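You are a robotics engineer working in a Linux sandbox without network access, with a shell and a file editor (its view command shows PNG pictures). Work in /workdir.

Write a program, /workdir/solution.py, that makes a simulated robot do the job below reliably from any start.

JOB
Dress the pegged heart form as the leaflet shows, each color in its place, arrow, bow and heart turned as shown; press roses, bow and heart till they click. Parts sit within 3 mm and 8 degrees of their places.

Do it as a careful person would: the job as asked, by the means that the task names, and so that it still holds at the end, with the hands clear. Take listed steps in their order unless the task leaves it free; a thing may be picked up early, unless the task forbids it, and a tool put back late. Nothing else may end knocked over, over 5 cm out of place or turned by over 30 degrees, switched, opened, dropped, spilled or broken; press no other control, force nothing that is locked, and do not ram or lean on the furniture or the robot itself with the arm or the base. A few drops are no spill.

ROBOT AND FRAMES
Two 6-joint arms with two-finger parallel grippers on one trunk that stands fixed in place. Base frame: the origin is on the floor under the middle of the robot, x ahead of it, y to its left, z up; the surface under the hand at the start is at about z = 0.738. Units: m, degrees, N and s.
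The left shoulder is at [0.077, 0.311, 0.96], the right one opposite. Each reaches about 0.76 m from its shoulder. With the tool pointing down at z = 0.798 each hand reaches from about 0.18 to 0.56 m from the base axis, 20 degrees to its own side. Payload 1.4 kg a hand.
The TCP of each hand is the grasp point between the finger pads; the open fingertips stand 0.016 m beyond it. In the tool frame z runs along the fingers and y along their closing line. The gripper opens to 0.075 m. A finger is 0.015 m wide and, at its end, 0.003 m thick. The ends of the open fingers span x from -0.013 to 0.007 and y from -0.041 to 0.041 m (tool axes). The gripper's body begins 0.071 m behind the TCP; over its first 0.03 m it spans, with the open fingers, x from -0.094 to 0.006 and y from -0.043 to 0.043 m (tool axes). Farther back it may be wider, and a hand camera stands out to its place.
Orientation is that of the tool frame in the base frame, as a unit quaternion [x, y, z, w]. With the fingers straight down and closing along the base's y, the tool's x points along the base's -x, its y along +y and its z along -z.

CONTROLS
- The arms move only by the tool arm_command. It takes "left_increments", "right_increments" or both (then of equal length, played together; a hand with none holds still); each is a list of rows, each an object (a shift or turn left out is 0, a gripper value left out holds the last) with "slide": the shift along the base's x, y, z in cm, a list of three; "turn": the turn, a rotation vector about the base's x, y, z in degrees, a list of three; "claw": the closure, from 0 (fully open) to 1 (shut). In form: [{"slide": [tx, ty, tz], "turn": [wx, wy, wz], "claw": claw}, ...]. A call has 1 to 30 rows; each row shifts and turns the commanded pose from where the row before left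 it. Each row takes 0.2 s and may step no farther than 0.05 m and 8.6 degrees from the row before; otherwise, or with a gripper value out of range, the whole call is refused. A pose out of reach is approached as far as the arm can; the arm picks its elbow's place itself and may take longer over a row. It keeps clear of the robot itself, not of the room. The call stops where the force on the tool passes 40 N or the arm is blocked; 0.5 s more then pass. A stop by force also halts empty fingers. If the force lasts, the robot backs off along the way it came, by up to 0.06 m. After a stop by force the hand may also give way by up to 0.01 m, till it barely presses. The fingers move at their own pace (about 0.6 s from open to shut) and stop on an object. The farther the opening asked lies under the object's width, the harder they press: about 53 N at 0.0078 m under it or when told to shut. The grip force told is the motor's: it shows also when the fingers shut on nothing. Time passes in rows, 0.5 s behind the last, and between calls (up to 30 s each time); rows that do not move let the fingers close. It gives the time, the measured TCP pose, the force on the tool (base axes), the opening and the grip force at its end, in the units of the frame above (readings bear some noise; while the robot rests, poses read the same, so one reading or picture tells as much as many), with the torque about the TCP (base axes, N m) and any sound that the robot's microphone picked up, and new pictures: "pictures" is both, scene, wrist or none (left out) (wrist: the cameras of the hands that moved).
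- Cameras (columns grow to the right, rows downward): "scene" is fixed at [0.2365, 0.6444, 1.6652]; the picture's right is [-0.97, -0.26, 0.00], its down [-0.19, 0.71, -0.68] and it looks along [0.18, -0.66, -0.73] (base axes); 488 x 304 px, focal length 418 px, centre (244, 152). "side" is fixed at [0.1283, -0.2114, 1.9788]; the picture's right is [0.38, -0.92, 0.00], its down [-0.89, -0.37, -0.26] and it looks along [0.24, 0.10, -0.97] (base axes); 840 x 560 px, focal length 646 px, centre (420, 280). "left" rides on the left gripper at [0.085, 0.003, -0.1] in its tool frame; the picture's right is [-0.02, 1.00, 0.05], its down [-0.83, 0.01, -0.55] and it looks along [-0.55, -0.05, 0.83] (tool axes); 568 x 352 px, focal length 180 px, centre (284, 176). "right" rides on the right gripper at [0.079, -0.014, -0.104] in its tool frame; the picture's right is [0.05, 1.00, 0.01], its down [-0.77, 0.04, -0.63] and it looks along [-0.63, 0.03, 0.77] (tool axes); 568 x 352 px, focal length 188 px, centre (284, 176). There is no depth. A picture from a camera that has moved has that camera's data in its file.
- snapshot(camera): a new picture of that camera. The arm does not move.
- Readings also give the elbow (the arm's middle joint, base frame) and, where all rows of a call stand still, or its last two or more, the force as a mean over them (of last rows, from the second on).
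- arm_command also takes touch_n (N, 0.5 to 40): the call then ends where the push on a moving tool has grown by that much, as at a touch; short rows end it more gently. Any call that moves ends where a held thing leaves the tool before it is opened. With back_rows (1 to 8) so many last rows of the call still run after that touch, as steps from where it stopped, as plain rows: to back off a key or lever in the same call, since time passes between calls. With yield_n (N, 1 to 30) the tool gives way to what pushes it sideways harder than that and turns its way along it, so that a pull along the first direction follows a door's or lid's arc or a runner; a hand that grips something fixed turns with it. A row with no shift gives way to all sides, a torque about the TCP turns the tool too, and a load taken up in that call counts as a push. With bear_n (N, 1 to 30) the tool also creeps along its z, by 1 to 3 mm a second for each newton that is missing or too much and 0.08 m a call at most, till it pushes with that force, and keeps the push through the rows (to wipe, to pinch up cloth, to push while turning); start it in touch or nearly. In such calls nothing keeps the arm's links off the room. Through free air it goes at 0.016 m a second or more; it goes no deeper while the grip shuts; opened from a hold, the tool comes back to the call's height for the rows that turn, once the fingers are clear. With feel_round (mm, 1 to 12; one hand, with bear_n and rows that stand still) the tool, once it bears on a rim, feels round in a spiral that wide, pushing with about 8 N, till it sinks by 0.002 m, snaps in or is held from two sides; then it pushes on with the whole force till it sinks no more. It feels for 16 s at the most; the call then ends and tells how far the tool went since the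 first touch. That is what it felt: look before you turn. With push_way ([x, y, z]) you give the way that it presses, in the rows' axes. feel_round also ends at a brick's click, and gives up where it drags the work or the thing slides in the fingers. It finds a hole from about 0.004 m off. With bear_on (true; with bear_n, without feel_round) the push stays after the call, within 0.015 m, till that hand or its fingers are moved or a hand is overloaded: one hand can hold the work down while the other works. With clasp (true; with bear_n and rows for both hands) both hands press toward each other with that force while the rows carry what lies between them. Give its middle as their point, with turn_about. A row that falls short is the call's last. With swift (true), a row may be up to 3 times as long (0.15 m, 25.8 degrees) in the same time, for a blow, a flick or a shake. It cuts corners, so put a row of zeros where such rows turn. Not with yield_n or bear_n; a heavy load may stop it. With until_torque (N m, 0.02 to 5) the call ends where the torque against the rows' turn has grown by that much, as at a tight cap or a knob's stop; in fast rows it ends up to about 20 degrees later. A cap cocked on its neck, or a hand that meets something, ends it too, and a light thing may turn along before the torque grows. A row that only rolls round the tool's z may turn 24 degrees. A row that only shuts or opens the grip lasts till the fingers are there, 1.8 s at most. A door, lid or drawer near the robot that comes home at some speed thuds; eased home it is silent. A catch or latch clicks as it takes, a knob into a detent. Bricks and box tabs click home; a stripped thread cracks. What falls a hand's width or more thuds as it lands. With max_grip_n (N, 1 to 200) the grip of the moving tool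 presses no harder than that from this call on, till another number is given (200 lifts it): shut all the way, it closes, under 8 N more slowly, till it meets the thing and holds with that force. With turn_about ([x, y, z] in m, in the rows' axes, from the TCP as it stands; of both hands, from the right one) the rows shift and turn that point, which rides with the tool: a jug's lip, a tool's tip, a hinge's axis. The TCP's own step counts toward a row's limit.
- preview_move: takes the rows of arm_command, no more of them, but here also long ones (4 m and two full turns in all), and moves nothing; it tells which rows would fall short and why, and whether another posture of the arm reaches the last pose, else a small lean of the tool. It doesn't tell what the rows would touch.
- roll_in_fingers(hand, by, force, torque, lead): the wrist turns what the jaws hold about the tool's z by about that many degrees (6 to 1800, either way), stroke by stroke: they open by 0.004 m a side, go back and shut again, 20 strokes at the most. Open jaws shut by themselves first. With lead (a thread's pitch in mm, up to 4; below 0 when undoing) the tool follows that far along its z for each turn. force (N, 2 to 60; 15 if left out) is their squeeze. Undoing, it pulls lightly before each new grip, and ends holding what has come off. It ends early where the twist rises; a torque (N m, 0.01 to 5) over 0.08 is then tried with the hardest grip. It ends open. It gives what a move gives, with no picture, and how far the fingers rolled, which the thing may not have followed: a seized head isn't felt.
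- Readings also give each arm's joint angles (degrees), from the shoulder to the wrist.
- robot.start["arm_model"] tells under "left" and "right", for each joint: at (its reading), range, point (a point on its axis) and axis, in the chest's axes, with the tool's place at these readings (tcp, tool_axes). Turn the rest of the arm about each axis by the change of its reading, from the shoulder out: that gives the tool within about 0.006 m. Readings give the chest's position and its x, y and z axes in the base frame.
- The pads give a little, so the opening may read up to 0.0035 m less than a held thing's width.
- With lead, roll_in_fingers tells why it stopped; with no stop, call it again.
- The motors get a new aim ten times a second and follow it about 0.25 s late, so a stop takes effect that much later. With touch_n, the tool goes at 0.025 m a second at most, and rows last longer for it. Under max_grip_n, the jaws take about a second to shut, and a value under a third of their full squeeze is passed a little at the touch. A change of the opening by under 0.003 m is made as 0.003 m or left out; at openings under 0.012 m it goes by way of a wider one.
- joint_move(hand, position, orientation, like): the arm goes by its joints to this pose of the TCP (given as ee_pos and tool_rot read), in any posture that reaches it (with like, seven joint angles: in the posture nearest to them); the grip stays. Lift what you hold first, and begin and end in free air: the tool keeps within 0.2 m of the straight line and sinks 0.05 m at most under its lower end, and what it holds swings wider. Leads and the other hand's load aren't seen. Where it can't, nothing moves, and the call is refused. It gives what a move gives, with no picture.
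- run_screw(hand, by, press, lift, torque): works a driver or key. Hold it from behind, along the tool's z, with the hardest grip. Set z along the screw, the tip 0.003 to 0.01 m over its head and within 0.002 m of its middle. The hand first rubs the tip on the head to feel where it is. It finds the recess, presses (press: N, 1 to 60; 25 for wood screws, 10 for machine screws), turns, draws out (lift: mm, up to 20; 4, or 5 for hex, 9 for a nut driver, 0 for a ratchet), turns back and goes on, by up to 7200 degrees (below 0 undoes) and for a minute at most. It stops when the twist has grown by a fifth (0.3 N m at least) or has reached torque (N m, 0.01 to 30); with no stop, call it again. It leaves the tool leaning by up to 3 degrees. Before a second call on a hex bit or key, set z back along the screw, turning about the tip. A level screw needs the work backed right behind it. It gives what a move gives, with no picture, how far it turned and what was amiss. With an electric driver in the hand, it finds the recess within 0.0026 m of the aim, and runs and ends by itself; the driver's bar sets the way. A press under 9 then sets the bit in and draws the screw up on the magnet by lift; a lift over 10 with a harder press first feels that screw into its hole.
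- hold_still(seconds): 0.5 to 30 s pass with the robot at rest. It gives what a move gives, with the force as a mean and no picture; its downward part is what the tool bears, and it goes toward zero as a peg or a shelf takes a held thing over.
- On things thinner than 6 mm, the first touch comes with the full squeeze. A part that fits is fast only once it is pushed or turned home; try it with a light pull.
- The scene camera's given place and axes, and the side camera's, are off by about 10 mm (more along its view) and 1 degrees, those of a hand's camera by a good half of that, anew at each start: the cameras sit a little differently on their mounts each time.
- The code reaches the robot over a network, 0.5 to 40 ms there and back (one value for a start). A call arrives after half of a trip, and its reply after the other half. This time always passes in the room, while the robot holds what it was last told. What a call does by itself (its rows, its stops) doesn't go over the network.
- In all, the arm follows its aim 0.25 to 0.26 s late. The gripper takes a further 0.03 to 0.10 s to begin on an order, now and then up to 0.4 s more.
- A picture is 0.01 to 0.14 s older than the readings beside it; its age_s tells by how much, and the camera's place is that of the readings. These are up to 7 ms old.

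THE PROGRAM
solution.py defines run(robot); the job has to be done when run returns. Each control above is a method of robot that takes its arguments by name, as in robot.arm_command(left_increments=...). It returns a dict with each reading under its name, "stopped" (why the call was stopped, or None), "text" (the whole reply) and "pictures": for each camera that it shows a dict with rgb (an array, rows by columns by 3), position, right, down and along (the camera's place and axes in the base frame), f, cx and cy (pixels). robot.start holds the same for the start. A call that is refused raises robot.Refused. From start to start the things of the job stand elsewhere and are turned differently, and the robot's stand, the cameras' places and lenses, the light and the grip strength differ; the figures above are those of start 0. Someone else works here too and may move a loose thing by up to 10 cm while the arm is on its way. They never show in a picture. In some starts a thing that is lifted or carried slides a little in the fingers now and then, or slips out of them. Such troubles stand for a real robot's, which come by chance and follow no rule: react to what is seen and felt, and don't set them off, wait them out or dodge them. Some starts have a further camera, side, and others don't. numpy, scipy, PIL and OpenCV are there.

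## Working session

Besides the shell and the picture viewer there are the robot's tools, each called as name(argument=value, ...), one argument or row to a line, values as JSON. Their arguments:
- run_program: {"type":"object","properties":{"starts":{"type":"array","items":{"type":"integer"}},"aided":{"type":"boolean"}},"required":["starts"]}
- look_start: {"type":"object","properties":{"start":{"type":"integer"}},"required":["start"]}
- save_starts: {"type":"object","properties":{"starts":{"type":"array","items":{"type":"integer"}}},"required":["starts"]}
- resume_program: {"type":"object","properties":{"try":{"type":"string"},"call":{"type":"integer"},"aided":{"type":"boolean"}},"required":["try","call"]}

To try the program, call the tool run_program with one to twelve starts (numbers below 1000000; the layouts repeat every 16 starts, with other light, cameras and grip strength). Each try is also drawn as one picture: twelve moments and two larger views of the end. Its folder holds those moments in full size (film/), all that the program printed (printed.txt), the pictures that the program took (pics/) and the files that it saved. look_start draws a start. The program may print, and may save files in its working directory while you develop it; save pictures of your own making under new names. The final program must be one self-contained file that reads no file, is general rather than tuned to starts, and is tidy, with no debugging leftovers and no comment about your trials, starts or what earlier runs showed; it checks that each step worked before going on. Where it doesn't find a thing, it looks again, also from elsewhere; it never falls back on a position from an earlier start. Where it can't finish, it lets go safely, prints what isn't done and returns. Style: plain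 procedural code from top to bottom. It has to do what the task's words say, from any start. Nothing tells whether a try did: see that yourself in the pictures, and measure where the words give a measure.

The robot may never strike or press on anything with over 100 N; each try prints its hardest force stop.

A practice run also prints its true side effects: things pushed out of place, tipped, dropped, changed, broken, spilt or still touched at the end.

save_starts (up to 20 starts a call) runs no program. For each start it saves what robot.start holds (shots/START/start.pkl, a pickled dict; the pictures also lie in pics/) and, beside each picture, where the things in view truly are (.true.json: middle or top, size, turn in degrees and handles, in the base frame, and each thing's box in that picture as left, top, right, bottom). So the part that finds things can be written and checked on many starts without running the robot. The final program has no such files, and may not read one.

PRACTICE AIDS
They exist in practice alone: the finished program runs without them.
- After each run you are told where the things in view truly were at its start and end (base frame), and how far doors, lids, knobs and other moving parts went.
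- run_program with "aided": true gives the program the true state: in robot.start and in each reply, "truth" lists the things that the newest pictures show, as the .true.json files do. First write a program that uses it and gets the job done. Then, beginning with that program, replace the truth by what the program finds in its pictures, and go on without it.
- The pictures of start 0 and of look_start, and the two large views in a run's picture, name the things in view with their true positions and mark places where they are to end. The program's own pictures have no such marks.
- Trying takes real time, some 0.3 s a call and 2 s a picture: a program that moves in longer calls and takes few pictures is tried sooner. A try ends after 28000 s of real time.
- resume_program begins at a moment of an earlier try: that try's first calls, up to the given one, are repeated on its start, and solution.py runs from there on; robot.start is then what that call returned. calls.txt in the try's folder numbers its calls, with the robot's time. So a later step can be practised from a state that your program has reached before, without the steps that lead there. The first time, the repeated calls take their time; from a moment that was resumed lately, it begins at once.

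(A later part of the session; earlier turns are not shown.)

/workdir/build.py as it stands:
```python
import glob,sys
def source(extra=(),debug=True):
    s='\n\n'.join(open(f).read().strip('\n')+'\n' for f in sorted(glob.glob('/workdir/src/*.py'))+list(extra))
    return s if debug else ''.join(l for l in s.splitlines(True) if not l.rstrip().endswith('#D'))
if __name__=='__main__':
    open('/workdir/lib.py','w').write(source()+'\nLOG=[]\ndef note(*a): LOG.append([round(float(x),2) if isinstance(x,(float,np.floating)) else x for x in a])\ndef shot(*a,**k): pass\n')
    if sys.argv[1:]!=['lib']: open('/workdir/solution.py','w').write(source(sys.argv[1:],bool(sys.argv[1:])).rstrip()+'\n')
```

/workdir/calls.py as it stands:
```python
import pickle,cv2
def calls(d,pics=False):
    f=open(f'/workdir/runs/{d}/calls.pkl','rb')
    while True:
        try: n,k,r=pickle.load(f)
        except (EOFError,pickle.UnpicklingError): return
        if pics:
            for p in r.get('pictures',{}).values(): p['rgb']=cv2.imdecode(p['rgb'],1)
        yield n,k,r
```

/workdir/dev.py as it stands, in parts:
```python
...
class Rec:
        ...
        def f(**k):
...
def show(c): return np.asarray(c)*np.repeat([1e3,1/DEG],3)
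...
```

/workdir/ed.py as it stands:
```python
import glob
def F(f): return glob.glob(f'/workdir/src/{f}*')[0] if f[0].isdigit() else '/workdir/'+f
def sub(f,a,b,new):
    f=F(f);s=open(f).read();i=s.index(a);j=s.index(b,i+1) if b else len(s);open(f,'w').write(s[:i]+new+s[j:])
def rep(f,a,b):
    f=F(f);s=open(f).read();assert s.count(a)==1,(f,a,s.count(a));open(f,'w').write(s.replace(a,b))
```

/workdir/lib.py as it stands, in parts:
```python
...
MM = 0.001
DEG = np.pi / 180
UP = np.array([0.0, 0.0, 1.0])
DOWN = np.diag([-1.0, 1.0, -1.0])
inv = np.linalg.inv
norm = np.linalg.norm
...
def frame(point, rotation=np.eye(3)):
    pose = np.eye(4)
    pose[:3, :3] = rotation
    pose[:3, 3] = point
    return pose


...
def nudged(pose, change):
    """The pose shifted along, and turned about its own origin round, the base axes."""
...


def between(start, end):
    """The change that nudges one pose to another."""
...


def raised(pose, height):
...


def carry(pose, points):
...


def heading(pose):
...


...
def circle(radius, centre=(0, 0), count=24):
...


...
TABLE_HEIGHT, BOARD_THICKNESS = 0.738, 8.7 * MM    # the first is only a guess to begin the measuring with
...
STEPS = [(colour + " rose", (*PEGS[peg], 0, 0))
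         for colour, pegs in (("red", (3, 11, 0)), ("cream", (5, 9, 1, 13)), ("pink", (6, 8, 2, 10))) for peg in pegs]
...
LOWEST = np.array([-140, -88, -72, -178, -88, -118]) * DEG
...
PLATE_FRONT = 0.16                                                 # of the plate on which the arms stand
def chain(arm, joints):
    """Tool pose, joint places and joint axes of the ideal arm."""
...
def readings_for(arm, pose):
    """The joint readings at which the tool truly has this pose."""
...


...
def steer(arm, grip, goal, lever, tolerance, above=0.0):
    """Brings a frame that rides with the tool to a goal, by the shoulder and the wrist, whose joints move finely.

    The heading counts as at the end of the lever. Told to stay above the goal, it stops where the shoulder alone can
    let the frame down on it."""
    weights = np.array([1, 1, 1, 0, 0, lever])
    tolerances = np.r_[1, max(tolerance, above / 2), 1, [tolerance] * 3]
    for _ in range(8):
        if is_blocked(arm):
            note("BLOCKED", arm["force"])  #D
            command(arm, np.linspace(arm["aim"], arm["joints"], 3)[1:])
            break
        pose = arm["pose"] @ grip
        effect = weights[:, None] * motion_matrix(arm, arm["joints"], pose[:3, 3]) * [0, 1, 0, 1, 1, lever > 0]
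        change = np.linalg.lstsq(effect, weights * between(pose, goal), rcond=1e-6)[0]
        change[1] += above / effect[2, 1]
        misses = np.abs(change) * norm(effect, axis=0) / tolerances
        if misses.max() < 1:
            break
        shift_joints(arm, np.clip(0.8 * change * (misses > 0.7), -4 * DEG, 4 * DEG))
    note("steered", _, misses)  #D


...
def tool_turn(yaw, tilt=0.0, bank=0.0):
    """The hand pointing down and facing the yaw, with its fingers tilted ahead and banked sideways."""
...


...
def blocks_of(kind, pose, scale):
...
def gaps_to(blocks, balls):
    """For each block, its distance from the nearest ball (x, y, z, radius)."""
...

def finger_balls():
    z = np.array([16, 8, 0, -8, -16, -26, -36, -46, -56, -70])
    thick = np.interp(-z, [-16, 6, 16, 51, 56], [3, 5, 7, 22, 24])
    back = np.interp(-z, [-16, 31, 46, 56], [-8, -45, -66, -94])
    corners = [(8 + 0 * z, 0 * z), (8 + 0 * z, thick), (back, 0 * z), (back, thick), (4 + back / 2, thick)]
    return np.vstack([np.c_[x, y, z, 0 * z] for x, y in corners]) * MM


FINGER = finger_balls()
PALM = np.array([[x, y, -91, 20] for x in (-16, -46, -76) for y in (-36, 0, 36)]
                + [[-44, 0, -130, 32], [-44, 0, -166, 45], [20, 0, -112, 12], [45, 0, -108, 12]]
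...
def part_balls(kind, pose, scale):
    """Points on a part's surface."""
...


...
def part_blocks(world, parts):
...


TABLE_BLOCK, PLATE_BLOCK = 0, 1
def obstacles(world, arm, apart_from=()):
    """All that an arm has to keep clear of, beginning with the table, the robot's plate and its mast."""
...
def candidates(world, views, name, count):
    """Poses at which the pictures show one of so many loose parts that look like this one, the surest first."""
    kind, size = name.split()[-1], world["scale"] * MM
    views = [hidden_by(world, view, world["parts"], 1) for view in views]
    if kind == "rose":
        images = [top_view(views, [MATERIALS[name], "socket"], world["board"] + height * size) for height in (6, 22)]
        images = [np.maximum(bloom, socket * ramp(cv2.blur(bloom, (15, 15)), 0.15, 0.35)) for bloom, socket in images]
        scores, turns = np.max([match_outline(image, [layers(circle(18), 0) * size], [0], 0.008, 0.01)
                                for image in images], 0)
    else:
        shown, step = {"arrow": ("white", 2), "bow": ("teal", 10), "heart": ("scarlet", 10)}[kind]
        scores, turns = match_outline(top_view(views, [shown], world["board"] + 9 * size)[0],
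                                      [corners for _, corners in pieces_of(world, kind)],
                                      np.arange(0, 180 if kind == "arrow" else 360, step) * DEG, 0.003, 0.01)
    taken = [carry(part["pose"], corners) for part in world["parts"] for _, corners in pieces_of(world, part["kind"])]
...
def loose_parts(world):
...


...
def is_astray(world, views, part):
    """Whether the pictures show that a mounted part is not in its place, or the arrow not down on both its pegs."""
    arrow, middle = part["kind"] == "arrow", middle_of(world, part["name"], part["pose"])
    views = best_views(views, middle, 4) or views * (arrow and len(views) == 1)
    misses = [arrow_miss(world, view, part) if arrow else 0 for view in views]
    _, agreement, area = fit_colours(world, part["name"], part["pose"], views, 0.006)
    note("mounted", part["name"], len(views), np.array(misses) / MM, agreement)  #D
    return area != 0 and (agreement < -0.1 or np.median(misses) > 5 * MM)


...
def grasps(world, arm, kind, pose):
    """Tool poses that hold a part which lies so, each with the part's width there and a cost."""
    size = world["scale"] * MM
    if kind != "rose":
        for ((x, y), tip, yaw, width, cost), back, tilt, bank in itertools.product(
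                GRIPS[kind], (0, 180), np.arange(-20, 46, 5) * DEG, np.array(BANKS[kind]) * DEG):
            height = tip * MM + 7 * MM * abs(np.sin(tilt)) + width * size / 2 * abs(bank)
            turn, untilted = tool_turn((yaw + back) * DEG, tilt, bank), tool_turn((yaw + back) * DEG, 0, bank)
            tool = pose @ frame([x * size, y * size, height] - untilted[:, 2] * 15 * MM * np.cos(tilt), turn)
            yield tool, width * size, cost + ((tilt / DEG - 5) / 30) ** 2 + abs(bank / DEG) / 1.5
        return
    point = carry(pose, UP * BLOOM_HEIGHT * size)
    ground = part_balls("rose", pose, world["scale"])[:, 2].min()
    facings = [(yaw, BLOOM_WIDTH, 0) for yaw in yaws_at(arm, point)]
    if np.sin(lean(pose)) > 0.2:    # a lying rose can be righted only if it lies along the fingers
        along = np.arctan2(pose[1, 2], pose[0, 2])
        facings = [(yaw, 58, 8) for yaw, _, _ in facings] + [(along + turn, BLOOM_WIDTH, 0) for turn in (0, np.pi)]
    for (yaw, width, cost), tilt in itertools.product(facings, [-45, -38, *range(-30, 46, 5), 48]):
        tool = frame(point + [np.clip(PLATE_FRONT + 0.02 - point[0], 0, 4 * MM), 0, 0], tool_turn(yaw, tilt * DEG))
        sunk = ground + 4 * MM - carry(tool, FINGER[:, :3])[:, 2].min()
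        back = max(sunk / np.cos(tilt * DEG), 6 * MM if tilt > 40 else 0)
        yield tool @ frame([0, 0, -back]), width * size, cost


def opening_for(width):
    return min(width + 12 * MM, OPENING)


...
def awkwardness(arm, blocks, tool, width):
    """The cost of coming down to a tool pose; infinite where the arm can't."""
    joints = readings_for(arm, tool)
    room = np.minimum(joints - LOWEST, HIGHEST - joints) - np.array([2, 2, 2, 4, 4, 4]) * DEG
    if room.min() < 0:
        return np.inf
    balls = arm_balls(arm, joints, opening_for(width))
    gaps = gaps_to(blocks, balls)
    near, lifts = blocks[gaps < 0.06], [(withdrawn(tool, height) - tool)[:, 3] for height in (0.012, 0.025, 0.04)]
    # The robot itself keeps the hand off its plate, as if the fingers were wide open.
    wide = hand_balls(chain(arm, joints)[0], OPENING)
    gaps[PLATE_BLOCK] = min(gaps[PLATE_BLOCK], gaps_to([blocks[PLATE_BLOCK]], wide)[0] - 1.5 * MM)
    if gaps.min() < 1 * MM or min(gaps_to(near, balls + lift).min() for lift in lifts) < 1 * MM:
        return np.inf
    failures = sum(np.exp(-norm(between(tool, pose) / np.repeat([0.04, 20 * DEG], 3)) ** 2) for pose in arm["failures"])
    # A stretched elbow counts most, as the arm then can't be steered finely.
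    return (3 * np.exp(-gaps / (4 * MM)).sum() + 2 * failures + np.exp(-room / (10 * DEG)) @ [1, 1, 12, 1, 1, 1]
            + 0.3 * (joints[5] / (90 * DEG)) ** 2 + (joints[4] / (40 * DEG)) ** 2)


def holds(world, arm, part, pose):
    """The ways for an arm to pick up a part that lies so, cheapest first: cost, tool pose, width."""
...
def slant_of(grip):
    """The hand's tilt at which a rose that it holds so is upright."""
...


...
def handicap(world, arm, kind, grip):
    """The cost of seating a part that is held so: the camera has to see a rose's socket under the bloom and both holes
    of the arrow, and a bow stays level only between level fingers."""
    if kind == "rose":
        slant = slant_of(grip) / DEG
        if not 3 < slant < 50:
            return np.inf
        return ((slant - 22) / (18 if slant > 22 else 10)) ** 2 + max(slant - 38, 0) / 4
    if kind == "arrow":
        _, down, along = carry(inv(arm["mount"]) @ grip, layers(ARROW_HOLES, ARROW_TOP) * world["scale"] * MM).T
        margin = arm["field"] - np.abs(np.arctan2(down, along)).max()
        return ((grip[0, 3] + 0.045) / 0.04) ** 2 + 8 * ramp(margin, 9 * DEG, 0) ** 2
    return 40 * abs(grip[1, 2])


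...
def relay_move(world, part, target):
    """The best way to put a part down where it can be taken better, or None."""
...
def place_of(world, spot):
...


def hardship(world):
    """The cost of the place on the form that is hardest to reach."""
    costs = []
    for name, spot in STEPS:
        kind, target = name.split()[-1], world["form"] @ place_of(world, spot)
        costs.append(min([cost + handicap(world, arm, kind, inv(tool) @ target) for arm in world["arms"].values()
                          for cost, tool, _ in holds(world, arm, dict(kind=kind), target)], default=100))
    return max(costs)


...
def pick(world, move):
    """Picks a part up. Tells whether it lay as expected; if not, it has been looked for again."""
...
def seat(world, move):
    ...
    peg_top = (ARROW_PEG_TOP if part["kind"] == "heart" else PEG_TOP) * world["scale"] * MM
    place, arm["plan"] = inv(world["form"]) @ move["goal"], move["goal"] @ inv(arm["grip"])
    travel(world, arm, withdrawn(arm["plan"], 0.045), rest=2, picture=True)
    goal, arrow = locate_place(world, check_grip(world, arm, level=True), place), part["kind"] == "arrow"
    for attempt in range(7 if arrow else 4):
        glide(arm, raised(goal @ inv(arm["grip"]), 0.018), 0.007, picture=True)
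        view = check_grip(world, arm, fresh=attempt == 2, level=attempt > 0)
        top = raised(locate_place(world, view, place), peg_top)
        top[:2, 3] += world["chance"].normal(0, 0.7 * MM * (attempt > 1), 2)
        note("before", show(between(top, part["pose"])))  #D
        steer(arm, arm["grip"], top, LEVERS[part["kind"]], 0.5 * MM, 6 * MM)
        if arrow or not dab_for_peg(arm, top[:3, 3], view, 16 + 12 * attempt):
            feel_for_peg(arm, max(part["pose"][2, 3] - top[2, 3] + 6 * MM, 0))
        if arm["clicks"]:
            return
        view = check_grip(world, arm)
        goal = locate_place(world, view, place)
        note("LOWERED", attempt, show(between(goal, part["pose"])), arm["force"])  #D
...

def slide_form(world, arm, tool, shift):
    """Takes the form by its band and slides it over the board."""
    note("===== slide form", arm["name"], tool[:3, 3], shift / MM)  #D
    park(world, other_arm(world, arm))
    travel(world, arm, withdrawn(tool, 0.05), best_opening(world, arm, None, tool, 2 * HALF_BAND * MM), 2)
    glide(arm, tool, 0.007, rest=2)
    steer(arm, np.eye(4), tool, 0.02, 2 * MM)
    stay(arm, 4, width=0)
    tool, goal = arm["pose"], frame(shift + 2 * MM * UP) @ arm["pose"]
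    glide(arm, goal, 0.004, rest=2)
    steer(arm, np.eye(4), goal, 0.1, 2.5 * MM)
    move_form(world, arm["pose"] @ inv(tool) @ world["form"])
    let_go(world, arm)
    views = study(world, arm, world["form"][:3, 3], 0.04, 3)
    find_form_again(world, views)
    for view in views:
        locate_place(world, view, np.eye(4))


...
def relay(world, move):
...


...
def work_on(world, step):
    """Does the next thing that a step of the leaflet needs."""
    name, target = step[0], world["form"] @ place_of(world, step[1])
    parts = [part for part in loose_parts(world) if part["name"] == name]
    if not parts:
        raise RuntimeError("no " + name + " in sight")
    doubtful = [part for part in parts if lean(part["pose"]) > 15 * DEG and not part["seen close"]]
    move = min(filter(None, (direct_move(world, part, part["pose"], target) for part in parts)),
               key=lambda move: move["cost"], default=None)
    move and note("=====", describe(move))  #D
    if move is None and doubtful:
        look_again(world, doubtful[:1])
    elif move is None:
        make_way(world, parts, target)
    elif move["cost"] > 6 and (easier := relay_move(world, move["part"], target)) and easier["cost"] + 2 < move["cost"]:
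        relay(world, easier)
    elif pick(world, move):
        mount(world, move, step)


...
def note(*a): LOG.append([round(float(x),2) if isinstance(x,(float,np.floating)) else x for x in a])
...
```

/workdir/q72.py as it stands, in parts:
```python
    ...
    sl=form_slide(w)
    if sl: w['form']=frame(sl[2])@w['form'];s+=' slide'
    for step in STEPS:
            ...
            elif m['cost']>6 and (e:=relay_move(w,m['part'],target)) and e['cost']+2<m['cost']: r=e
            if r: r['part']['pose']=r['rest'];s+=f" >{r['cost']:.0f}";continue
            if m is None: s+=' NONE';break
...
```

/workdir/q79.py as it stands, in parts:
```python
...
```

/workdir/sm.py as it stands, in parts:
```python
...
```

```bash
cd /workdir && python3 sm.py $(ls runs | grep -E '^0(29|3[012])_') | sed -e 's/^\([0-9_a-z]*\) .*|[0-9]* p[LR][^|]*|[0-9]* \(relay \)\?a/\1 a/' | sed -e 's/_start/:/' -e 's/|[0-9]* /|/g' -e 's/p[0-9]*!/!/g' -e 's/p12/p/g' | cut -c1-170
```

```text
029:160 aR=0.7 Fm2.37 |bR=3.9 .! |hR=0.9 .!
029:162 aR=2.1 Fm2.76 |bR=4.5 ..! |hR=0.7 .!
029:164 aR=1.1 FFFFFFF <the arrow does not go home> |aR=2.4 Fm0.34 |bR=5.1 .! |hR=1.1 .!
029:165 aR=2.3 Fm1.52 |bR=4.7 .! |hR=2.1 .!
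029:167 aR=0.6 FFm2.11 |bR=4.9 .....! |hR=2.2 ..!
029:168 aR=1.8 Fm3.01 |bR=34.9  |relay bR=14.0 [30.22 14.05] 0.0  <the fingers did not close on the bow>o |bR=38.3  |relay bR=20.5 [31.79 11.98] 0.0  |bL=3.9 .! |hR=1.3 .
030:321 aR=0.7 Fm1.75 |bR=6.0 D..! |hR=0.9 .!
030:323 aR=1.2 DFm1.92 |bR=3.3 .! |hR=11.9  |relay hR=3.0 [ 30.8  -33.71] 0.0  |hR=1.0 .!
030:324 aR=1.1 Fm0.82 |bR=5.1 .x11! |hR=1.1 ...!
030:326 aR=9.3 Fm2.56 |bR=15.2 ...! |hR=0.8 .!
030:328 aR=1.9 Fm2.85 |bR=35.7  |relay bR=15.1 [35.12 20.54] 0.0 GONE |bR=35.8  |relay bR=18.6 [32.92 16.27] 0.0 GONE |bR=38.4  |relay bR=20.6 [36.3  24.31] 0.0  |bL=4.1 
030:329 aR=1.1 Fm1.31 |bR=3.9 D.! |hR=0.6 .!
030:330 aR=3.0 GONE |aR=3.0 Fm3.21 |bR=3.7 .! |hR=0.8 .....!
030:331 aR=4.3 [39.59  9.15] 0.0  |aR=2.1 Fm1.85 |bR=13.2  |relay bR=9.3 [ 52.61 -38.31] 0.0  |bR=3.8 .x8! |hR=0.7 .p.p.....!
030:332 aR=0.6 FFm5.6 |aR=0.6 Fm2.12 |bR=3.8 .! |hR=0.9 .p.x15!
030:333 aR=2.6 Fm2.91 |bR=3.7 .! |hR=1.6 .x10!
030:334  |rR=1.0 .! |rR=1.4 .! |rL=1.5 .! |cR=0.9 .! |cL=1.1 .! |cL=1.1 .! |cL=1.8 GONE |cL=1.8 .! |pR=1.1 GONE |pR=1.1 GONE |pR=1.1 .....! |pL=2.4 GONE |pL=2.4 GONE |pL=
030:335 aR=3.8 [ 49.62 -44.77] 0.0  |aR=4.8 FFm2.39 |bR=5.7 ..p.! |hR=1.3 GONE |hR=2.0 .!
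031:1601 aR=0.7 Fm1.96 |bR=6.0 .! |hR=0.9 .!
031:1603  |rL=1.5 GONE |rR=1.7 .p.! |rR=1.7 .....! |rL=2.4  <the red rose sits askew in the fingers> |rL=3.7 .x12p....oF.x28F.x40F.x46p.p.....oF <the red rose does not go
031:1606 aR=8.9 Fm0.23 |bR=15.3 D.p38...p.p....p..p..p...poFS <stopped in row 3 (right hand): the force on> |bR=11.6 D.x7p.p....p....poF..p..p..p...p.p..p...p....! |hR=0.
031:1607 aR=0.6 Fm2.33 |bR=4.9 .! |hR=2.2 .x7!
031:1608 aR=1.9 Fm1.85 |bR=35.3  |relay bR=14.1 [33.39 23.81] 0.0 GONE |bR=36.3  |relay bR=19.9 [36.48 20.2 ] 0.0  |bL=4.0 .....! |hR=1.3 .p38.p38.p38.p38...p38.p38...p38
031:1610 aR=1.9 FFFm7.07 |aR=0.5 Fm0.77 |bR=3.6 .! |hR=0.8 .!
031:1611 aR=3.7 Fm1.26 |bR=13.3  |relay bR=10.8 [ 55.82 -42.7 ] 0.0  |bR=5.9 .x16oF.x14p.p.p.p.....p.p....p.poF.x26p...! |hR=0.8 ....!
031:1612 aR=0.6 FFm3.22 |bR=3.7 ...! |hR=1.0 .p.p.....!
031:1613 aR=2.6 Fm1.02 |bR=3.7 .! |hR=1.6 .x8!
031:1614 aR=0.8 Fm2.01 |bR=3.6 .! |hR=0.9 .p..!
031:1615 aR=3.8 [ 49.6  -44.79] 0.0  |aR=2.8 Fm2.44 |bR=5.8 ..! |hR=2.0 .!
031:334  |rR=1.0 .! |rR=1.3 .! |rL=1.5 .! |cR=0.9 .! |cL=1.1 .! |cL=1.1 GONE |cL=1.2 .! |cL=1.8 ..! |pR=1.1 .! |pL=2.4 .! |pL=2.1 .! <no way to take the pink rose> <no wa
032:1603 aR=1.1 DFFFFm15.87 |aL=0.2 Fm2.71 |bR=3.3 ...! |hR=13.5  |relay hR=3.2 [ 37.3  -39.32] 0.0  |hR=0.6 .x12!
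032:1606 aR=9.0 Fm0.83 |bR=16.4 o...p.....p..p...p...poF.x8p.x20F.x40F.x37p...p.x7p.....F <the bow does not go home> |aR=0.8 FFFm9.63 |aR=0.8 FFFm11.37 |aR=0.8 FFFFm9.72 
032:1608 aR=1.9 Fm2.03 |bR=35.8  |relay bR=15.3 [42.26 24.43] 0.0 GONE |bR=35.6  |relay bR=17.1 [35.52 24.48] 0.0 GONE |bR=35.6  |relay bR=19.5 [32.49 12.7 ] 0.0  |bL=4.0
032:1610  |rR=0.9 ..! |rL=1.4 .x9! |rL=1.8 ...! |cR=1.0 .! |cL=0.8 .! |cR=1.5 .! |cL=1.5 .! |pR=1.4 .x9! |pR=1.6 .x6! |pR=7.1  |relay pL=1.5 [26.27  3.15] 0.0  |pR=1.0 ..
032:2000 aR=1.1 Fm6.67 |aR=1.5 Fm1.18 |bR=3.8 .! |hR=0.9 .x12!
032:2002 aR=2.1 Fm1.26 |bR=4.6 .....! |hR=0.7 ....!
032:2004 aR=1.1 Fm1.13 |bR=5.1 ..! |hR=1.1 ...!
032:2005 aR=2.3 Fm2.51 |bR=4.7 ..! |hR=2.1 .!
032:2009 aR=1.1 GONE |aR=2.8 Fm1.32 |bR=3.8 GONE |bR=3.8 D.! |hR=0.6 .x8!
032:2011 aR=3.7 Fm2.15 |bR=13.9  |relay bR=11.1 [ 58.82 -44.1 ] 0.0  |bR=5.9 ....! |hR=0.8 .x13!
032:324 aR=1.1 FFm2.35 |bR=5.1 .x12! |hR=1.1 .!
032:334 aR=0.8 DFm1.54 |bR=3.5 .! |hR=0.9 .!
```

```bash
cd /workdir && cp -r src src_v7 && cat > e41.py <<'E'
from ed import *
rep('20','''    note("steered", _, misses)  #D''','''    note("steered", _, locals().get("misses"))  #D''')
sub('25','def finger_balls','FINGER = ','''def finger_balls():
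    """Points on a finger's edges; those far from the TCP get a radius, as their places are less sure."""
    z = np.array([16, 8, 0, -8, -16, -26, -36, -46, -56, -70])
    thick = np.interp(-z, [-16, 6, 16, 51, 56], [3, 5, 7, 22, 24])
    back = np.interp(-z, [-16, 31, 46, 56], [-8, -45, -66, -94])
    corners = [(8 + 0 * z, 0 * z), (8 + 0 * z, thick), (back, 0 * z), (back, thick), (4 + back / 2, thick)]
    return np.vstack([np.c_[x, y, z, 0.06 * (np.hypot(x, z) - 50).clip(0)] for x, y in corners]) * MM


''')
sub('60','    for (yaw, width, cost), tilt in itertools.product(facings','def opening_for','''    for (yaw, width, cost), tilt in itertools.product(facings, np.array([-38, *range(-30, 46, 5), 48]) * DEG):
        tool = frame(point + [np.clip(PLATE_FRONT + 0.02 - point[0], 0, 4 * MM), 0, 0], tool_turn(yaw, tilt))
        sunk = ground + 4 * MM - carry(tool, FINGER[FINGER[:, 2] > 0, :3])[:, 2].min()
        away = np.array([0.4 * max(-np.sin(tilt), 0), 0, -1])
        back = max(sunk / (tool[2, :3] @ away), 6 * MM if tilt > 42 * DEG else 0)
        yield tool @ frame(back * away), width * size, cost


''')
rep('60','''    if gaps.min() < 1 * MM or min(''','''    # All but the fingertips keep above the board's height, wherever they are.
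    rear = balls[balls[:, 3] > 0]
    gaps[TABLE_BLOCK] = min(gaps[TABLE_BLOCK], gaps_to([blocks[TABLE_BLOCK]], rear)[0] - BOARD_THICKNESS)
    if gaps.min() < 1 * MM or min(''')
rep('55','np.median(misses) > 5 * MM)','np.percentile(misses, 25) > 5 * MM)')
rep('70','''        top[:2, 3] += world["chance"].normal(0, 0.7 * MM * (attempt > 1), 2)
''','''        top = nudged(top, world["chance"].normal(0, [0.7 * MM, 0.7 * MM, 0, 0, 0, 0.4 * DEG]) * (attempt > 1))
''')
E
PYTHONPATH=. python3 e41.py && python3 build.py lib && cat > q80.py <<'E'
from rp import *
import lib
ds={}
for p in sorted(glob.glob('/workdir/runs/029_start*')+glob.glob('/workdir/runs/03[012]_start*')): ds[int(p.split('start')[1])%16]=p
def load(L):
    p=ds[L];ws=sorted(int(f.split('/w')[-1][:-4]) for f in glob.glob(p+'/w*.pkl'));w=pickle.load(open(f'{p}/w{ws[0]}.pkl','rb'))
    for a in w['arms'].values(): a.setdefault('field',np.arctan(176/185))
    return w
def each(world,steps=STEPS):
    out=[]
    for name,spot in steps:
        kind,target=name.split()[-1],world['form']@place_of(world,spot)
        out.append(min([(cost+handicap(world,arm,kind,inv(tool)@target),round(slant_of(inv(tool)@target)/DEG)) for arm in world['arms'].values() for cost,tool,_ in holds(world,arm,dict(kind=kind),target)],default=(100,0)))
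    return out
if __name__=='__main__':
  for L in map(int,sys.argv[1:]):
    w=load(L);t0=time.time();e=each(w)
    print(L,w['form'][:2,3],round(heading(w['form'])/DEG),' '.join(f'{c:.1f}' for c,_ in e),'bowtilt',e[12][1],f'{time.time()-t0:.0f}s',flush=True)
E
(python3 q80.py 0 1 2 3 4 5 6 7 > o1.txt & python3 q80.py 8 9 10 11 12 13 14 15 > o2.txt; wait); cat o1.txt o2.txt
```

```text
0 [ 0.44 -0.22] -104 0.7 0.6 1.2 0.8 1.3 1.0 0.6 1.1 1.1 0.9 0.8 0.8 2.2 0.1 bowtilt 10 4s
1 [ 0.49 -0.2 ] -90 0.4 0.4 0.7 0.6 1.1 0.6 0.4 0.9 1.1 0.5 0.6 0.3 3.8 0.1 bowtilt -10 4s
2 [ 0.46 -0.31] -99 0.6 0.5 1.2 0.8 0.9 0.8 0.6 1.1 1.0 0.6 0.6 0.3 2.4 0.1 bowtilt 5 4s
3 [ 0.35 -0.09] -89 0.8 0.5 2.5 0.6 0.5 0.5 0.6 0.8 0.7 0.6 0.5 0.1 1.9 0.0 bowtilt 5 6s
4 [ 0.39 -0.17] -99 1.0 0.7 1.1 0.9 1.3 0.8 0.8 1.2 1.1 1.1 0.9 0.5 1.9 0.0 bowtilt 0 5s
5 [ 0.47 -0.12] -91 0.7 0.6 1.0 0.8 1.6 0.9 0.5 1.2 1.3 0.8 0.9 0.4 3.1 0.1 bowtilt -10 4s
6 [ 0.5  -0.09] -75 0.4 0.4 0.5 1.3 0.8 0.5 0.4 1.9 2.6 0.4 0.5 0.6 7.4 0.4 bowtilt 45 4s
7 [ 0.48 -0.23] -83 0.5 0.5 1.0 0.8 0.9 0.6 0.6 1.1 1.1 0.5 0.6 0.2 3.4 0.1 bowtilt -5 4s
8 [0.49 0.01] -48 0.7 0.6 0.7 4.0 0.5 0.5 0.6 2.2 0.6 0.5 0.6 0.4 2.7 0.8 bowtilt 30 4s
9 [ 0.35 -0.33] -99 0.8 0.7 5.4 0.8 0.8 2.2 2.1 1.0 0.9 1.3 1.2 0.3 1.9 0.1 bowtilt 0 5s
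10 [ 0.37 -0.18] -67 0.7 0.7 1.3 0.9 0.7 1.4 0.9 1.2 1.0 0.9 0.8 0.2 2.0 0.1 bowtilt 0 6s
11 [ 0.48 -0.14] -81 0.5 0.5 0.8 0.9 1.3 0.7 0.5 1.3 1.5 0.6 0.7 0.3 4.5 0.2 bowtilt -15 4s
12 [ 0.38 -0.31] -98 0.8 0.7 2.6 1.0 1.0 1.6 1.5 1.1 1.1 1.0 0.9 0.3 2.0 0.1 bowtilt 0 5s
13 [ 0.3  -0.31] -119 2.6 0.9 inf 1.0 1.1 inf 2.0 1.2 1.0 inf 0.9 0.9 1.9 0.3 bowtilt 0 5s
14 [ 0.41 -0.12] -90 0.8 0.6 1.0 0.8 1.2 0.7 0.6 1.1 1.0 0.9 0.7 0.5 2.1 0.0 bowtilt 5 5s
15 [ 0.46 -0.18] -75 0.5 0.5 1.0 0.9 1.0 0.6 0.6 1.2 1.2 0.6 0.7 0.2 3.6 0.2 bowtilt -5 4s
```

```bash
cd /workdir && cat > q81.py <<'E'
from q80 import *
def bow(w):
    w=dict(w,parts=[dict(kind=n.split()[-1],pose=w['form']@place_of(w,s)) for n,s in STEPS[:12]]);target=w['form']@place_of(w,STEPS[12][1]);out=[]
    for a in w['arms'].values():
        for c,tool,_ in holds(w,a,dict(kind='bow'),target):
            g=inv(tool)@target;out.append((round(c+handicap(w,a,'bow',g),1),a['name'][0],round(slant_of(g)/DEG),round(heading(inv(g)@frame([0,0,0],DOWN))/DEG),round((readings_for(a,tool)[2]-LOWEST[2])/DEG)))
    return ' '.join('%.1f%s t%d y%d e%d;'%o for o in sorted(out)[:3])
if __name__=='__main__':
  for L in (0,1,5,7,8,11,15,6): print(L,bow(load(L)))
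  for L in (6,11):
    w=load(L);things=w['furniture']+part_blocks(w,w['parts'])
    for sh in ((0,0),(-.03,0),(-.021,-.021),(-.035,-.02)):
      for t in (0,-12,-20,20):
        F=nudged(w['form'],np.r_[sh,0,0,0,t*DEG]);print(L,sh,t,round(gaps_to(things,part_balls('form',F,w['scale'])).min()/MM),bow(dict(w,form=F)))
E
python3 q81.py
```

```text
0 3.3r t15 y165 e50; 3.4r t10 y165 e44; 3.4r t20 y180 e51;
1 4.5r t25 y165 e32; 4.6r t20 y165 e25; 5.0r t30 y165 e37;
5 3.9r t20 y165 e33; 4.1r t25 y165 e41; 4.2r t25 y180 e31;
7 4.1r t20 y165 e32; 4.2r t15 y165 e27; 4.4r t15 y15 e26;
8 3.2l t30 y0 e44; 3.3l t25 y0 e32; 3.7l t25 y15 e36;
11 5.8r t30 y165 e26; 6.3r t25 y165 e19; 6.4r t35 y165 e31;
15 4.5r t20 y165 e28; 4.6r t20 y15 e27; 4.7r t15 y165 e24;
6 25.5r t25 y172 e30; 25.6r t30 y173 e34; 25.8r t20 y170 e23;
6 (0, 0) 0 29 25.5r t25 y172 e30; 25.6r t30 y173 e34; 25.8r t20 y170 e23;
6 (0, 0) -12 22 12.2r t40 y165 e14; 25.0r t25 y172 e36; 25.1r t20 y-175 e27;
6 (0, 0) -20 23 7.5r t35 y165 e21; 9.2r t40 y165 e31; 24.6r t20 y-175 e32;
6 (0, 0) 20 15 6.8l t35 y15 e22; 7.7l t35 y0 e13; 7.8l t40 y0 e31;
6 (-0.03, 0) 0 23 10.4l t40 y15 e25; 11.2r t40 y165 e18; 11.8r t35 y165 e9;
6 (-0.03, 0) -12 30 5.8r t30 y165 e23; 6.3r t35 y165 e32; 8.9r t25 y165 e10;
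6 (-0.03, 0) -20 35 4.8r t30 y165 e34; 4.9r t25 y165 e24; 5.7r t35 y180 e25;
6 (-0.03, 0) 20 2 4.1l t35 y0 e37; 4.7l t30 y0 e21; 5.0l t30 y15 e26;
6 (-0.021, -0.021) 0 14 13.5r t40 y165 e12; 24.4r t10 y-177 e36; 24.4r t15 y-176 e37;
6 (-0.021, -0.021) -12 15 6.6r t30 y165 e20; 6.6r t35 y165 e28; 9.1r t40 y165 e35;
6 (-0.021, -0.021) -20 13 5.0r t30 y165 e31; 5.5r t25 y165 e20; 5.9r t35 y165 e39;
6 (-0.021, -0.021) 20 23 5.3l t35 y0 e22; 6.1l t35 y15 e28; 7.4l t40 y0 e37;
6 (-0.035, -0.02) 0 22 7.8r t35 y165 e21; 8.4r t30 y165 e14; 9.9r t40 y165 e26;
6 (-0.035, -0.02) -12 22 5.1r t30 y165 e31; 5.2r t25 y165 e22; 6.1r t35 y165 e38;
6 (-0.035, -0.02) -20 19 4.2r t25 y165 e32; 4.6r t30 y165 e40; 4.7r t30 y180 e26;
6 (-0.035, -0.02) 20 19 4.3l t35 y0 e32; 5.5l t35 y15 e36; 5.9l t35 y-15 e22;
11 (0, 0) 0 47 5.8r t30 y165 e26; 6.3r t25 y165 e19; 6.4r t35 y165 e31;
11 (0, 0) -12 50 4.4r t25 y165 e32; 4.8r t30 y165 e39; 5.0r t20 y165 e22;
11 (0, 0) -20 49 4.0r t25 y165 e39; 4.1r t20 y165 e30; 4.2r t25 y180 e29;
11 (0, 0) 20 25 6.4r t30 y15 e21; 6.8r t35 y15 e26; 7.8r t25 y15 e14;
11 (-0.03, 0) 0 23 3.9r t20 y165 e35; 4.0r t15 y165 e29; 4.2r t25 y165 e40;
11 (-0.03, 0) -12 30 3.6r t15 y165 e35; 3.6r t20 y165 e42; 3.6r t20 y180 e37;
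11 (-0.03, 0) -20 32 3.3r t15 y165 e40; 3.3r t20 y180 e42; 3.4r t20 y165 e47;
11 (-0.03, 0) 20 3 4.1r t20 y15 e32; 4.3r t15 y15 e27; 4.3r t25 y15 e36;
11 (-0.021, -0.021) 0 42 4.0r t20 y165 e33; 4.3r t15 y165 e27; 4.3r t25 y165 e38;
11 (-0.021, -0.021) -12 41 3.6r t20 y165 e40; 3.7r t15 y165 e33; 3.8r t20 y180 e34;
11 (-0.021, -0.021) -20 36 3.4r t15 y165 e37; 3.4r t20 y180 e40; 3.5r t20 y165 e45;
11 (-0.021, -0.021) 20 22 4.0r t20 y15 e33; 4.2r t15 y15 e27; 4.2r t25 y15 e38;
11 (-0.035, -0.02) 0 32 3.6r t15 y165 e36; 3.7r t20 y165 e41; 3.9r t10 y165 e31;
11 (-0.035, -0.02) -12 43 3.4r t15 y165 e41; 3.4r t20 y180 e42; 3.5r t20 y165 e47;
11 (-0.035, -0.02) -20 46 3.2r t15 y165 e45; 3.3r t20 y180 e47; 3.4r t20 y165 e52;
11 (-0.035, -0.02) 20 12 3.6r t15 y15 e36; 3.7r t20 y15 e40; 3.8r t20 y0 e34;
```

```bash
cd /workdir && cat > e42.py <<'E'
from ed import *
sub('60','def hardship',None,'''def rescue_move(world, move):
    """The way to put a loose part elsewhere that would be hard to take after this move, or None."""
    def cost(part, furniture):
        alone = dict(world, furniture=furniture, parts=[each for each in world["parts"] if "place" in each])
        return min([hold[0] for arm in world["arms"].values() for hold in holds(alone, arm, part, part["pose"])] + [20])
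    later = world["furniture"] + blocks_of(move["part"]["kind"], move["goal"], world["scale"])
    for part in loose_parts(world):
        if part is not move["part"] and norm(part["pose"][:3, 3] - move["goal"][:3, 3]) < 0.18:
            if cost(part, later) > max(cost(part, world["furniture"]), 4) + 1.5:
                return relay_move(world, part, world["form"] @ place_of(world, dict(STEPS)[part["name"]]))
    return None


def hardship(world, enough=np.inf):
    """The cost of the place on the form that is hardest to reach, as far as it matters."""
    parts = [dict(kind=name.split()[-1], pose=world["form"] @ place_of(world, spot)) for name, spot in STEPS]
    worst = 0
    while parts and worst < enough:
        part = parts.pop()
        costs = [cost + handicap(world, arm, part["kind"], inv(tool) @ part["pose"]) for arm in world["arms"].values()
                 for cost, tool, _ in holds(dict(world, parts=parts), arm, part, part["pose"])]
        worst = max(worst, min(costs + [100]))
    return worst


def form_slide(world):
    """The best way to slide the form a little, where its places are hard to reach: arm, tool pose, motion; or None."""
    present, moves = hardship(world), []
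    things, shifts = world["furniture"] + part_blocks(world, world["parts"]), circle(0.032, count=12)
    for turn, shift in itertools.product((0, 18, -18), shifts) if present > 5.2 else ():
        halfway, form = (nudged(world["form"], share * np.r_[shift, 0, 0, 0, turn * DEG]) for share in (0.5, 1))
        after, motion = dict(world, form=form), form @ inv(world["form"])
        room = min(gaps_to(things, part_balls("form", pose, world["scale"])).min() for pose in (halfway, form))
        if room > 0.012 and (cost := hardship(after, present - 1) + abs(turn) / 20) < present - 1:
            for arm in world["arms"].values():
                blocks = obstacles(after, arm, world["arms"].values())
                moves += [(3 * cost + extra + awkwardness(arm, blocks, motion @ tool, width), arm, tool, motion)
                          for extra, tool, width in holds(world, arm, dict(kind="form"), world["form"])]
    best = min(moves, key=lambda move: move[0], default=[np.inf])
    return best[1:] if best[0] < np.inf else None
''')
rep('70','def slide_form(world, arm, tool, shift):','def slide_form(world, arm, tool, motion):')
rep('70','tool[:3, 3], shift / MM)  #D','tool[:3, 3], show(between(world["form"], motion @ world["form"])))  #D')
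rep('70','frame(shift + 2 * MM * UP) @ arm["pose"]','raised(motion @ arm["pose"], 2 * MM)')
rep('80','''    elif pick(world, move):''','''    elif rescue := rescue_move(world, move):
        relay(world, rescue)
    elif pick(world, move):''')
rep('q72.py',"if sl: w['form']=frame(sl[2])@w['form'];s+=' slide'","if sl: s+=f\" slide{sl[0]['name'][0]}{np.round(show(between(w['form'],sl[2]@w['form']))[[0,1,5]])} {time.time()-t0:.0f}s\";w['form']=sl[2]@w['form']")
rep('q72.py',"            if r: r['part']","            elif (r:=rescue_move(w,m)): s+=' RESCUE '+r['part']['name']\n            if r: r['part']")
E
PYTHONPATH=. python3 e42.py && python3 build.py lib && (timeout 570 python3 q72.py 6 10 0 1 2 3 4 5 > o1.txt 2>&1 & timeout 570 python3 q72.py 11 13 9 8 7 12 14 15 > o2.txt 2>&1; wait); cat o1.txt o2.txt
```

```text
6: slider[-28. -16.  18.] 54s r1.4 r1.0 r1.0 c1.4 c0.7 c2.3 c1.2 p4.7 p0.8 p0.9 p0.8 a8.6 >12 b5.8 h0.7 105s
10: r0.9 r1.4 r1.8 c1.0 c0.8 c1.5 c1.6 p1.4 p1.6 >2 p1.0 >6 p1.6 a4.2 b3.7 h0.8 42s
0: r1.2 r1.7 >4 r1.3 c0.9 c1.7 c2.1 c2.0 p1.2 p2.1 p2.3 p3.7 a0.7 b3.9 h1.0 26s
1: r2.6 r1.2 r1.4 c0.7 c1.1 c1.9 c5.3 p1.6 p5.8 >1 p0.7 p3.2 a0.7 b6.3 h0.9 41s
2: r0.7 r0.7 r4.8 c0.9 c1.3 >2 c0.9 >2 c0.7 p1.3 p1.8 p0.8 p1.5 a2.1 b4.5 h0.7 33s
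3: r1.5 r1.4 r4.3 c0.9 c0.6 c0.6 c1.5 p1.0 p0.8 p0.8 >8 >2 p0.9 a1.1 b3.3 >3 h1.1 68s
4: r1.1 r0.9 r2.5 c1.0 c1.4 c1.0 c1.8 p1.3 p2.5 p1.9 p2.0 a1.1 b5.1 h1.1 21s
5: r2.9 r1.4 r2.2 c1.0 c1.9 c1.1 c2.1 p1.4 p3.1 p3.1 p2.3 a2.3 b4.8 h2.1 19s
11: slider[-32.   0.   0.] 77s r0.6 r0.9 r1.0 c1.3 c1.0 c3.0 >10 >2 c1.2 p1.9 p2.9 p2.4 p1.5 a3.4 >9 b4.4 h0.7 153s
13: slider[32.  0.  0.] 102s r1.8 r0.8 >8 >5 r2.9 c1.0 c1.2 c3.3 >7 >4 c2.3 p1.2 p1.4 p2.7 >2 p1.7 a2.6 b3.7 h1.7 228s
9: r0.8 r0.9 r6.2 c0.9 c1.0 c2.4 c2.7 p1.2 p1.3 p1.5 p1.6 a1.1 b3.8 h0.6 37s
8: r1.3 r1.5 >4 r0.8 c4.2 c0.6 c0.6 c2.8 p3.0 p1.2 p3.3 p2.7 a1.9 >14 b4.2 h1.3 37s
7: r0.7 r1.7 r3.8 c0.8 c1.2 c2.1 c3.7 p1.7 p2.6 >1 p0.7 p2.8 a0.5 b5.0 h2.2 24s
12: r1.0 r1.0 >6 >4 r2.7 c1.1 c1.2 c1.8 c5.3 p1.6 p1.4 p2.2 p2.4 a0.6 b3.7 h0.9 50s
14: r1.0 r1.3 r1.5 c0.9 c1.1 c1.1 c1.8 p1.1 p2.4 p1.8 p1.6 a0.9 b3.5 h0.9 18s
```

```bash
cd /workdir && python3 q79.py; cat > q82.py <<'E'
from q81 import *
w=load(6);things=w['furniture']+part_blocks(w,w['parts'])
for t in (18,-18):
  for sh in circle(.032,count=12)[4:9]:
    F=nudged(w['form'],np.r_[sh,0,0,0,t*DEG]);after=dict(w,form=F);M=F@inv(w['form'])
    g=min([extra+awkwardness(a,obstacles(after,a,w['arms'].values()),M@tool,wd) for a in w['arms'].values() for extra,tool,wd in holds(w,a,dict(kind='form'),w['form'])])
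    print(t,sh*1000,round(gaps_to(things,part_balls('form',F,w['scale'])).min()/MM),round(hardship(after),1),round(g,1),bow(after)[:40])
E
python3 q82.py
```

```text
pink rose [ 0.17 -0.03  0.75]
pink rose [ 0.17 -0.03  0.75]
left (np.float64(6.805937819380225), -25, 0, [1.0, 7.0, 11.0, 15.0, 18.0, 24.0], 8)
right (np.float64(6.40916617725257), -25, 15, [2.0, 8.0, 13.0, 18.0, 22.0, 28.0], 2)
18 [-16.    27.71] -4 5.1 2.6 4.3l t35 y0 e34; 5.1l t30 y15 e25; 5.4l 
18 [-27.71  16.  ] -4 4.4 2.6 4.1l t35 y0 e37; 4.5l t30 y0 e23; 4.7l t
18 [-32.   0.] 2 4.2 2.6 4.2l t35 y0 e35; 5.2l t30 y15 e24; 5.3l 
18 [-27.71 -16.  ] 16 4.8 2.6 4.8l t35 y0 e26; 5.8l t35 y15 e31; 7.4l 
18 [-16.   -27.71] 27 8.0 2.6 8.0l t40 y0 e28; 8.2l t35 y15 e16; 9.5l 
-18 [-16.    27.71] 13 6.7 2.6 6.7r t35 y165 e26; 8.9r t40 y165 e35; 9.
-18 [-27.71  16.  ] 25 5.3 2.5 5.3r t30 y165 e27; 6.0r t35 y165 e36; 7.
-18 [-32.   0.] 36 4.9 2.5 4.9r t30 y165 e33; 5.1r t25 y165 e23; 5.
-18 [-27.71 -16.  ] 20 4.9 2.5 4.9r t30 y165 e32; 5.1r t25 y165 e23; 5.
-18 [-16.   -27.71] 4 5.5 2.5 5.5r t30 y165 e25; 6.2r t35 y165 e34; 7.
```

```bash
cd /workdir && cat > q83.py <<'E'
from q80 import *
def gc(w,p): return min([h[0] for a in w['arms'].values() for h in holds(w,a,p,p['pose'])]+[20])
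def rep(w):
    D=[dict(kind=n.split()[-1],pose=w['form']@place_of(w,s)) for n,s in STEPS[:11]];s=''
    for p in w['parts']:
        d=gc(dict(w,parts=D),p)
        if d>2.5:
            b=gc(dict(w,parts=[],form=frame([9,9,9])),p)
            if d>b+.3: s+=f" {p['name']}{np.round(p['pose'][:2,3]*100)} {d:.1f}/{gc(dict(w,parts=[]),p):.1f}/{b:.1f}"
    return s
for L in map(int,sys.argv[1:]):
    if L<16: print(L,rep(load(L)),flush=True)
    else:
      for d in ('030_start330','031_start1610'): ds[10]='/workdir/runs/'+d;print(d,rep(load(10)))
E
(python3 q83.py 0 1 2 3 4 5 6 7 16 > o1.txt & python3 q83.py 8 9 10 11 12 13 14 15 > o2.txt; wait); cat o1.txt o2.txt
```

```text
0 
1 
2 
3 
4 
5 
6 
7 
030_start330  pink rose[17. -3.] 4.0/2.0/1.1
031_start1610  pink rose[17. -3.] 4.0/2.0/1.1
8 
9 
10  pink rose[17. -3.] 4.1/2.0/1.1
11 
12 
13 
14 
15 
```

```bash
cd /workdir && cat > e43.py <<'E'
from ed import *
sub('60','def rescue_move',None,'''def least_cost(world, part, seating=False):
    """The cost of the best hold on a part, for picking it up or for seating it."""
    return min([cost + (handicap(world, arm, part["kind"], inv(tool) @ part["pose"]) if seating else 0)
                for arm in world["arms"].values() for cost, tool, _ in holds(world, arm, part, part["pose"])] + [100])


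def hardship(world, enough=np.inf):
    """How hard it is to reach the worst place on the form, or the loose part that the dressed form hems in most."""
    parts = [dict(kind=name.split()[-1], pose=world["form"] @ place_of(world, spot)) for name, spot in STEPS]
    dressed, bare = dict(world, parts=parts[:-3]), dict(world, parts=[], form=raised(world["form"], 1))
    places = (least_cost(dict(world, parts=parts[:i]), parts[i], True) for i in reversed(range(len(parts))))
    neighbours = (3 + least_cost(dressed, part) - least_cost(bare, part) for part in world["parts"]
                  if min(norm(part["pose"][:3, 3] - each["pose"][:3, 3]) for each in parts) < 0.18)
    worst = 0
    for cost in itertools.chain(places, neighbours):
        if (worst := max(worst, cost)) > enough:
            break
    return worst


def form_slide(world):
    """The best way to slide the form a little, where that eases the job: arm, tool pose and motion; or None."""
    best, moves = hardship(world) - 1, []
    things, shifts = world["furniture"] + part_blocks(world, world["parts"]), circle(0.032, count=12)
    for turn, shift in itertools.product((0, 18, -18), shifts) if best > 4.2 else ():
        halfway, form = (nudged(world["form"], share * np.r_[shift, 0, 0, 0, turn * DEG]) for share in (0.5, 1))
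        after, motion = dict(world, form=form), form @ inv(world["form"])
        room = min(gaps_to(things, part_balls("form", pose, world["scale"])).min() for pose in (halfway, form))
        bother = abs(turn) / 20 + np.exp(-room / 0.02)
        if room > 0.012 and best - bother > 3 and (cost := hardship(after, best - bother) + bother) < best:
            for arm in world["arms"].values():
                blocks = obstacles(after, arm, world["arms"].values())
                for extra, tool, width in holds(world, arm, dict(kind="form"), world["form"]):
                    if (extra := extra + awkwardness(arm, blocks, motion @ tool, width)) < 8:
                        best = cost
                        moves.append((3 * cost + extra, arm, tool, motion))
    return min(moves, key=lambda move: move[0])[1:] if moves else None
''')
rep('80','''    elif rescue := rescue_move(world, move):
        relay(world, rescue)
''','')
rep('60','''    return 40 * abs(grip[1, 2])''','''    return 40 * abs(grip[1, 2]) + max(slant - 30, 0) / 4''')
rep('60','''    if kind == "rose":
        slant = slant_of(grip) / DEG
        if not 3''','''    slant = slant_of(grip) / DEG
    if kind == "rose":
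        if not 3''')
rep('60','''the camera has to see a rose's socket under the bloom and both holes
    of the arrow, and a bow stays level only between level fingers."""''','''the camera has to look down on it and see a rose's socket under the
    bloom or both holes of the arrow, and a bow stays level only between level fingers."""''')
rep('q72.py',"            elif (r:=rescue_move(w,m)): s+=' RESCUE '+r['part']['name']\n","")
E
PYTHONPATH=. python3 e43.py && python3 build.py lib && (timeout 570 python3 q72.py 6 10 15 1 > o1.txt 2>&1 & timeout 570 python3 q72.py 11 13 9 8 > o2.txt 2>&1; wait); cat o1.txt o2.txt
```

```text
6: slider[-32.   0. -18.] 43s r1.5 r0.8 r0.8 c0.6 c1.5 c0.8 c1.4 p1.3 p4.6 p1.4 p2.8 a9.3 >11 b5.0 h1.0 90s
10: slider[ 16. -28.  -0.] 67s r0.8 r1.5 r2.2 c1.1 c0.9 c1.3 c2.0 p1.5 p1.6 >1 p0.9 >4 p1.3 >3 a0.6 b3.7 h0.8 116s
15: r0.6 r1.4 r2.1 c1.3 c1.4 c1.6 c2.0 p2.1 p2.2 p0.9 p1.2 >4 a2.7 b5.8 h2.0 37s
1: r2.6 r1.2 r1.4 c0.7 c1.1 c1.9 c5.3 p1.6 p5.8 >1 p0.7 p3.2 a0.7 b6.3 h0.9 39s
11: slider[-28. -16.   0.] 42s r0.6 r1.0 r1.0 c1.3 c1.2 c3.0 >9 >2 c1.2 p1.5 p3.5 p2.3 p1.3 >4 a2.6 >10 b4.6 h0.7 135s
13: slider[32.  0.  0.] 27s r1.8 r0.8 >8 >5 r2.9 c1.0 c1.2 c3.3 >7 >4 c2.3 p1.2 p1.4 p2.7 >2 p1.7 a2.6 b3.7 h1.7 146s
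9: r0.8 r0.9 r6.2 c0.9 c1.0 c2.4 c2.7 p1.2 p1.3 p1.5 p1.6 a1.1 b3.8 h0.6 34s
8: r1.3 r1.5 >4 r0.8 c4.2 c0.6 c0.6 c2.8 p3.0 p1.2 p3.3 p2.7 a1.9 >14 b4.2 h1.3 37s
```

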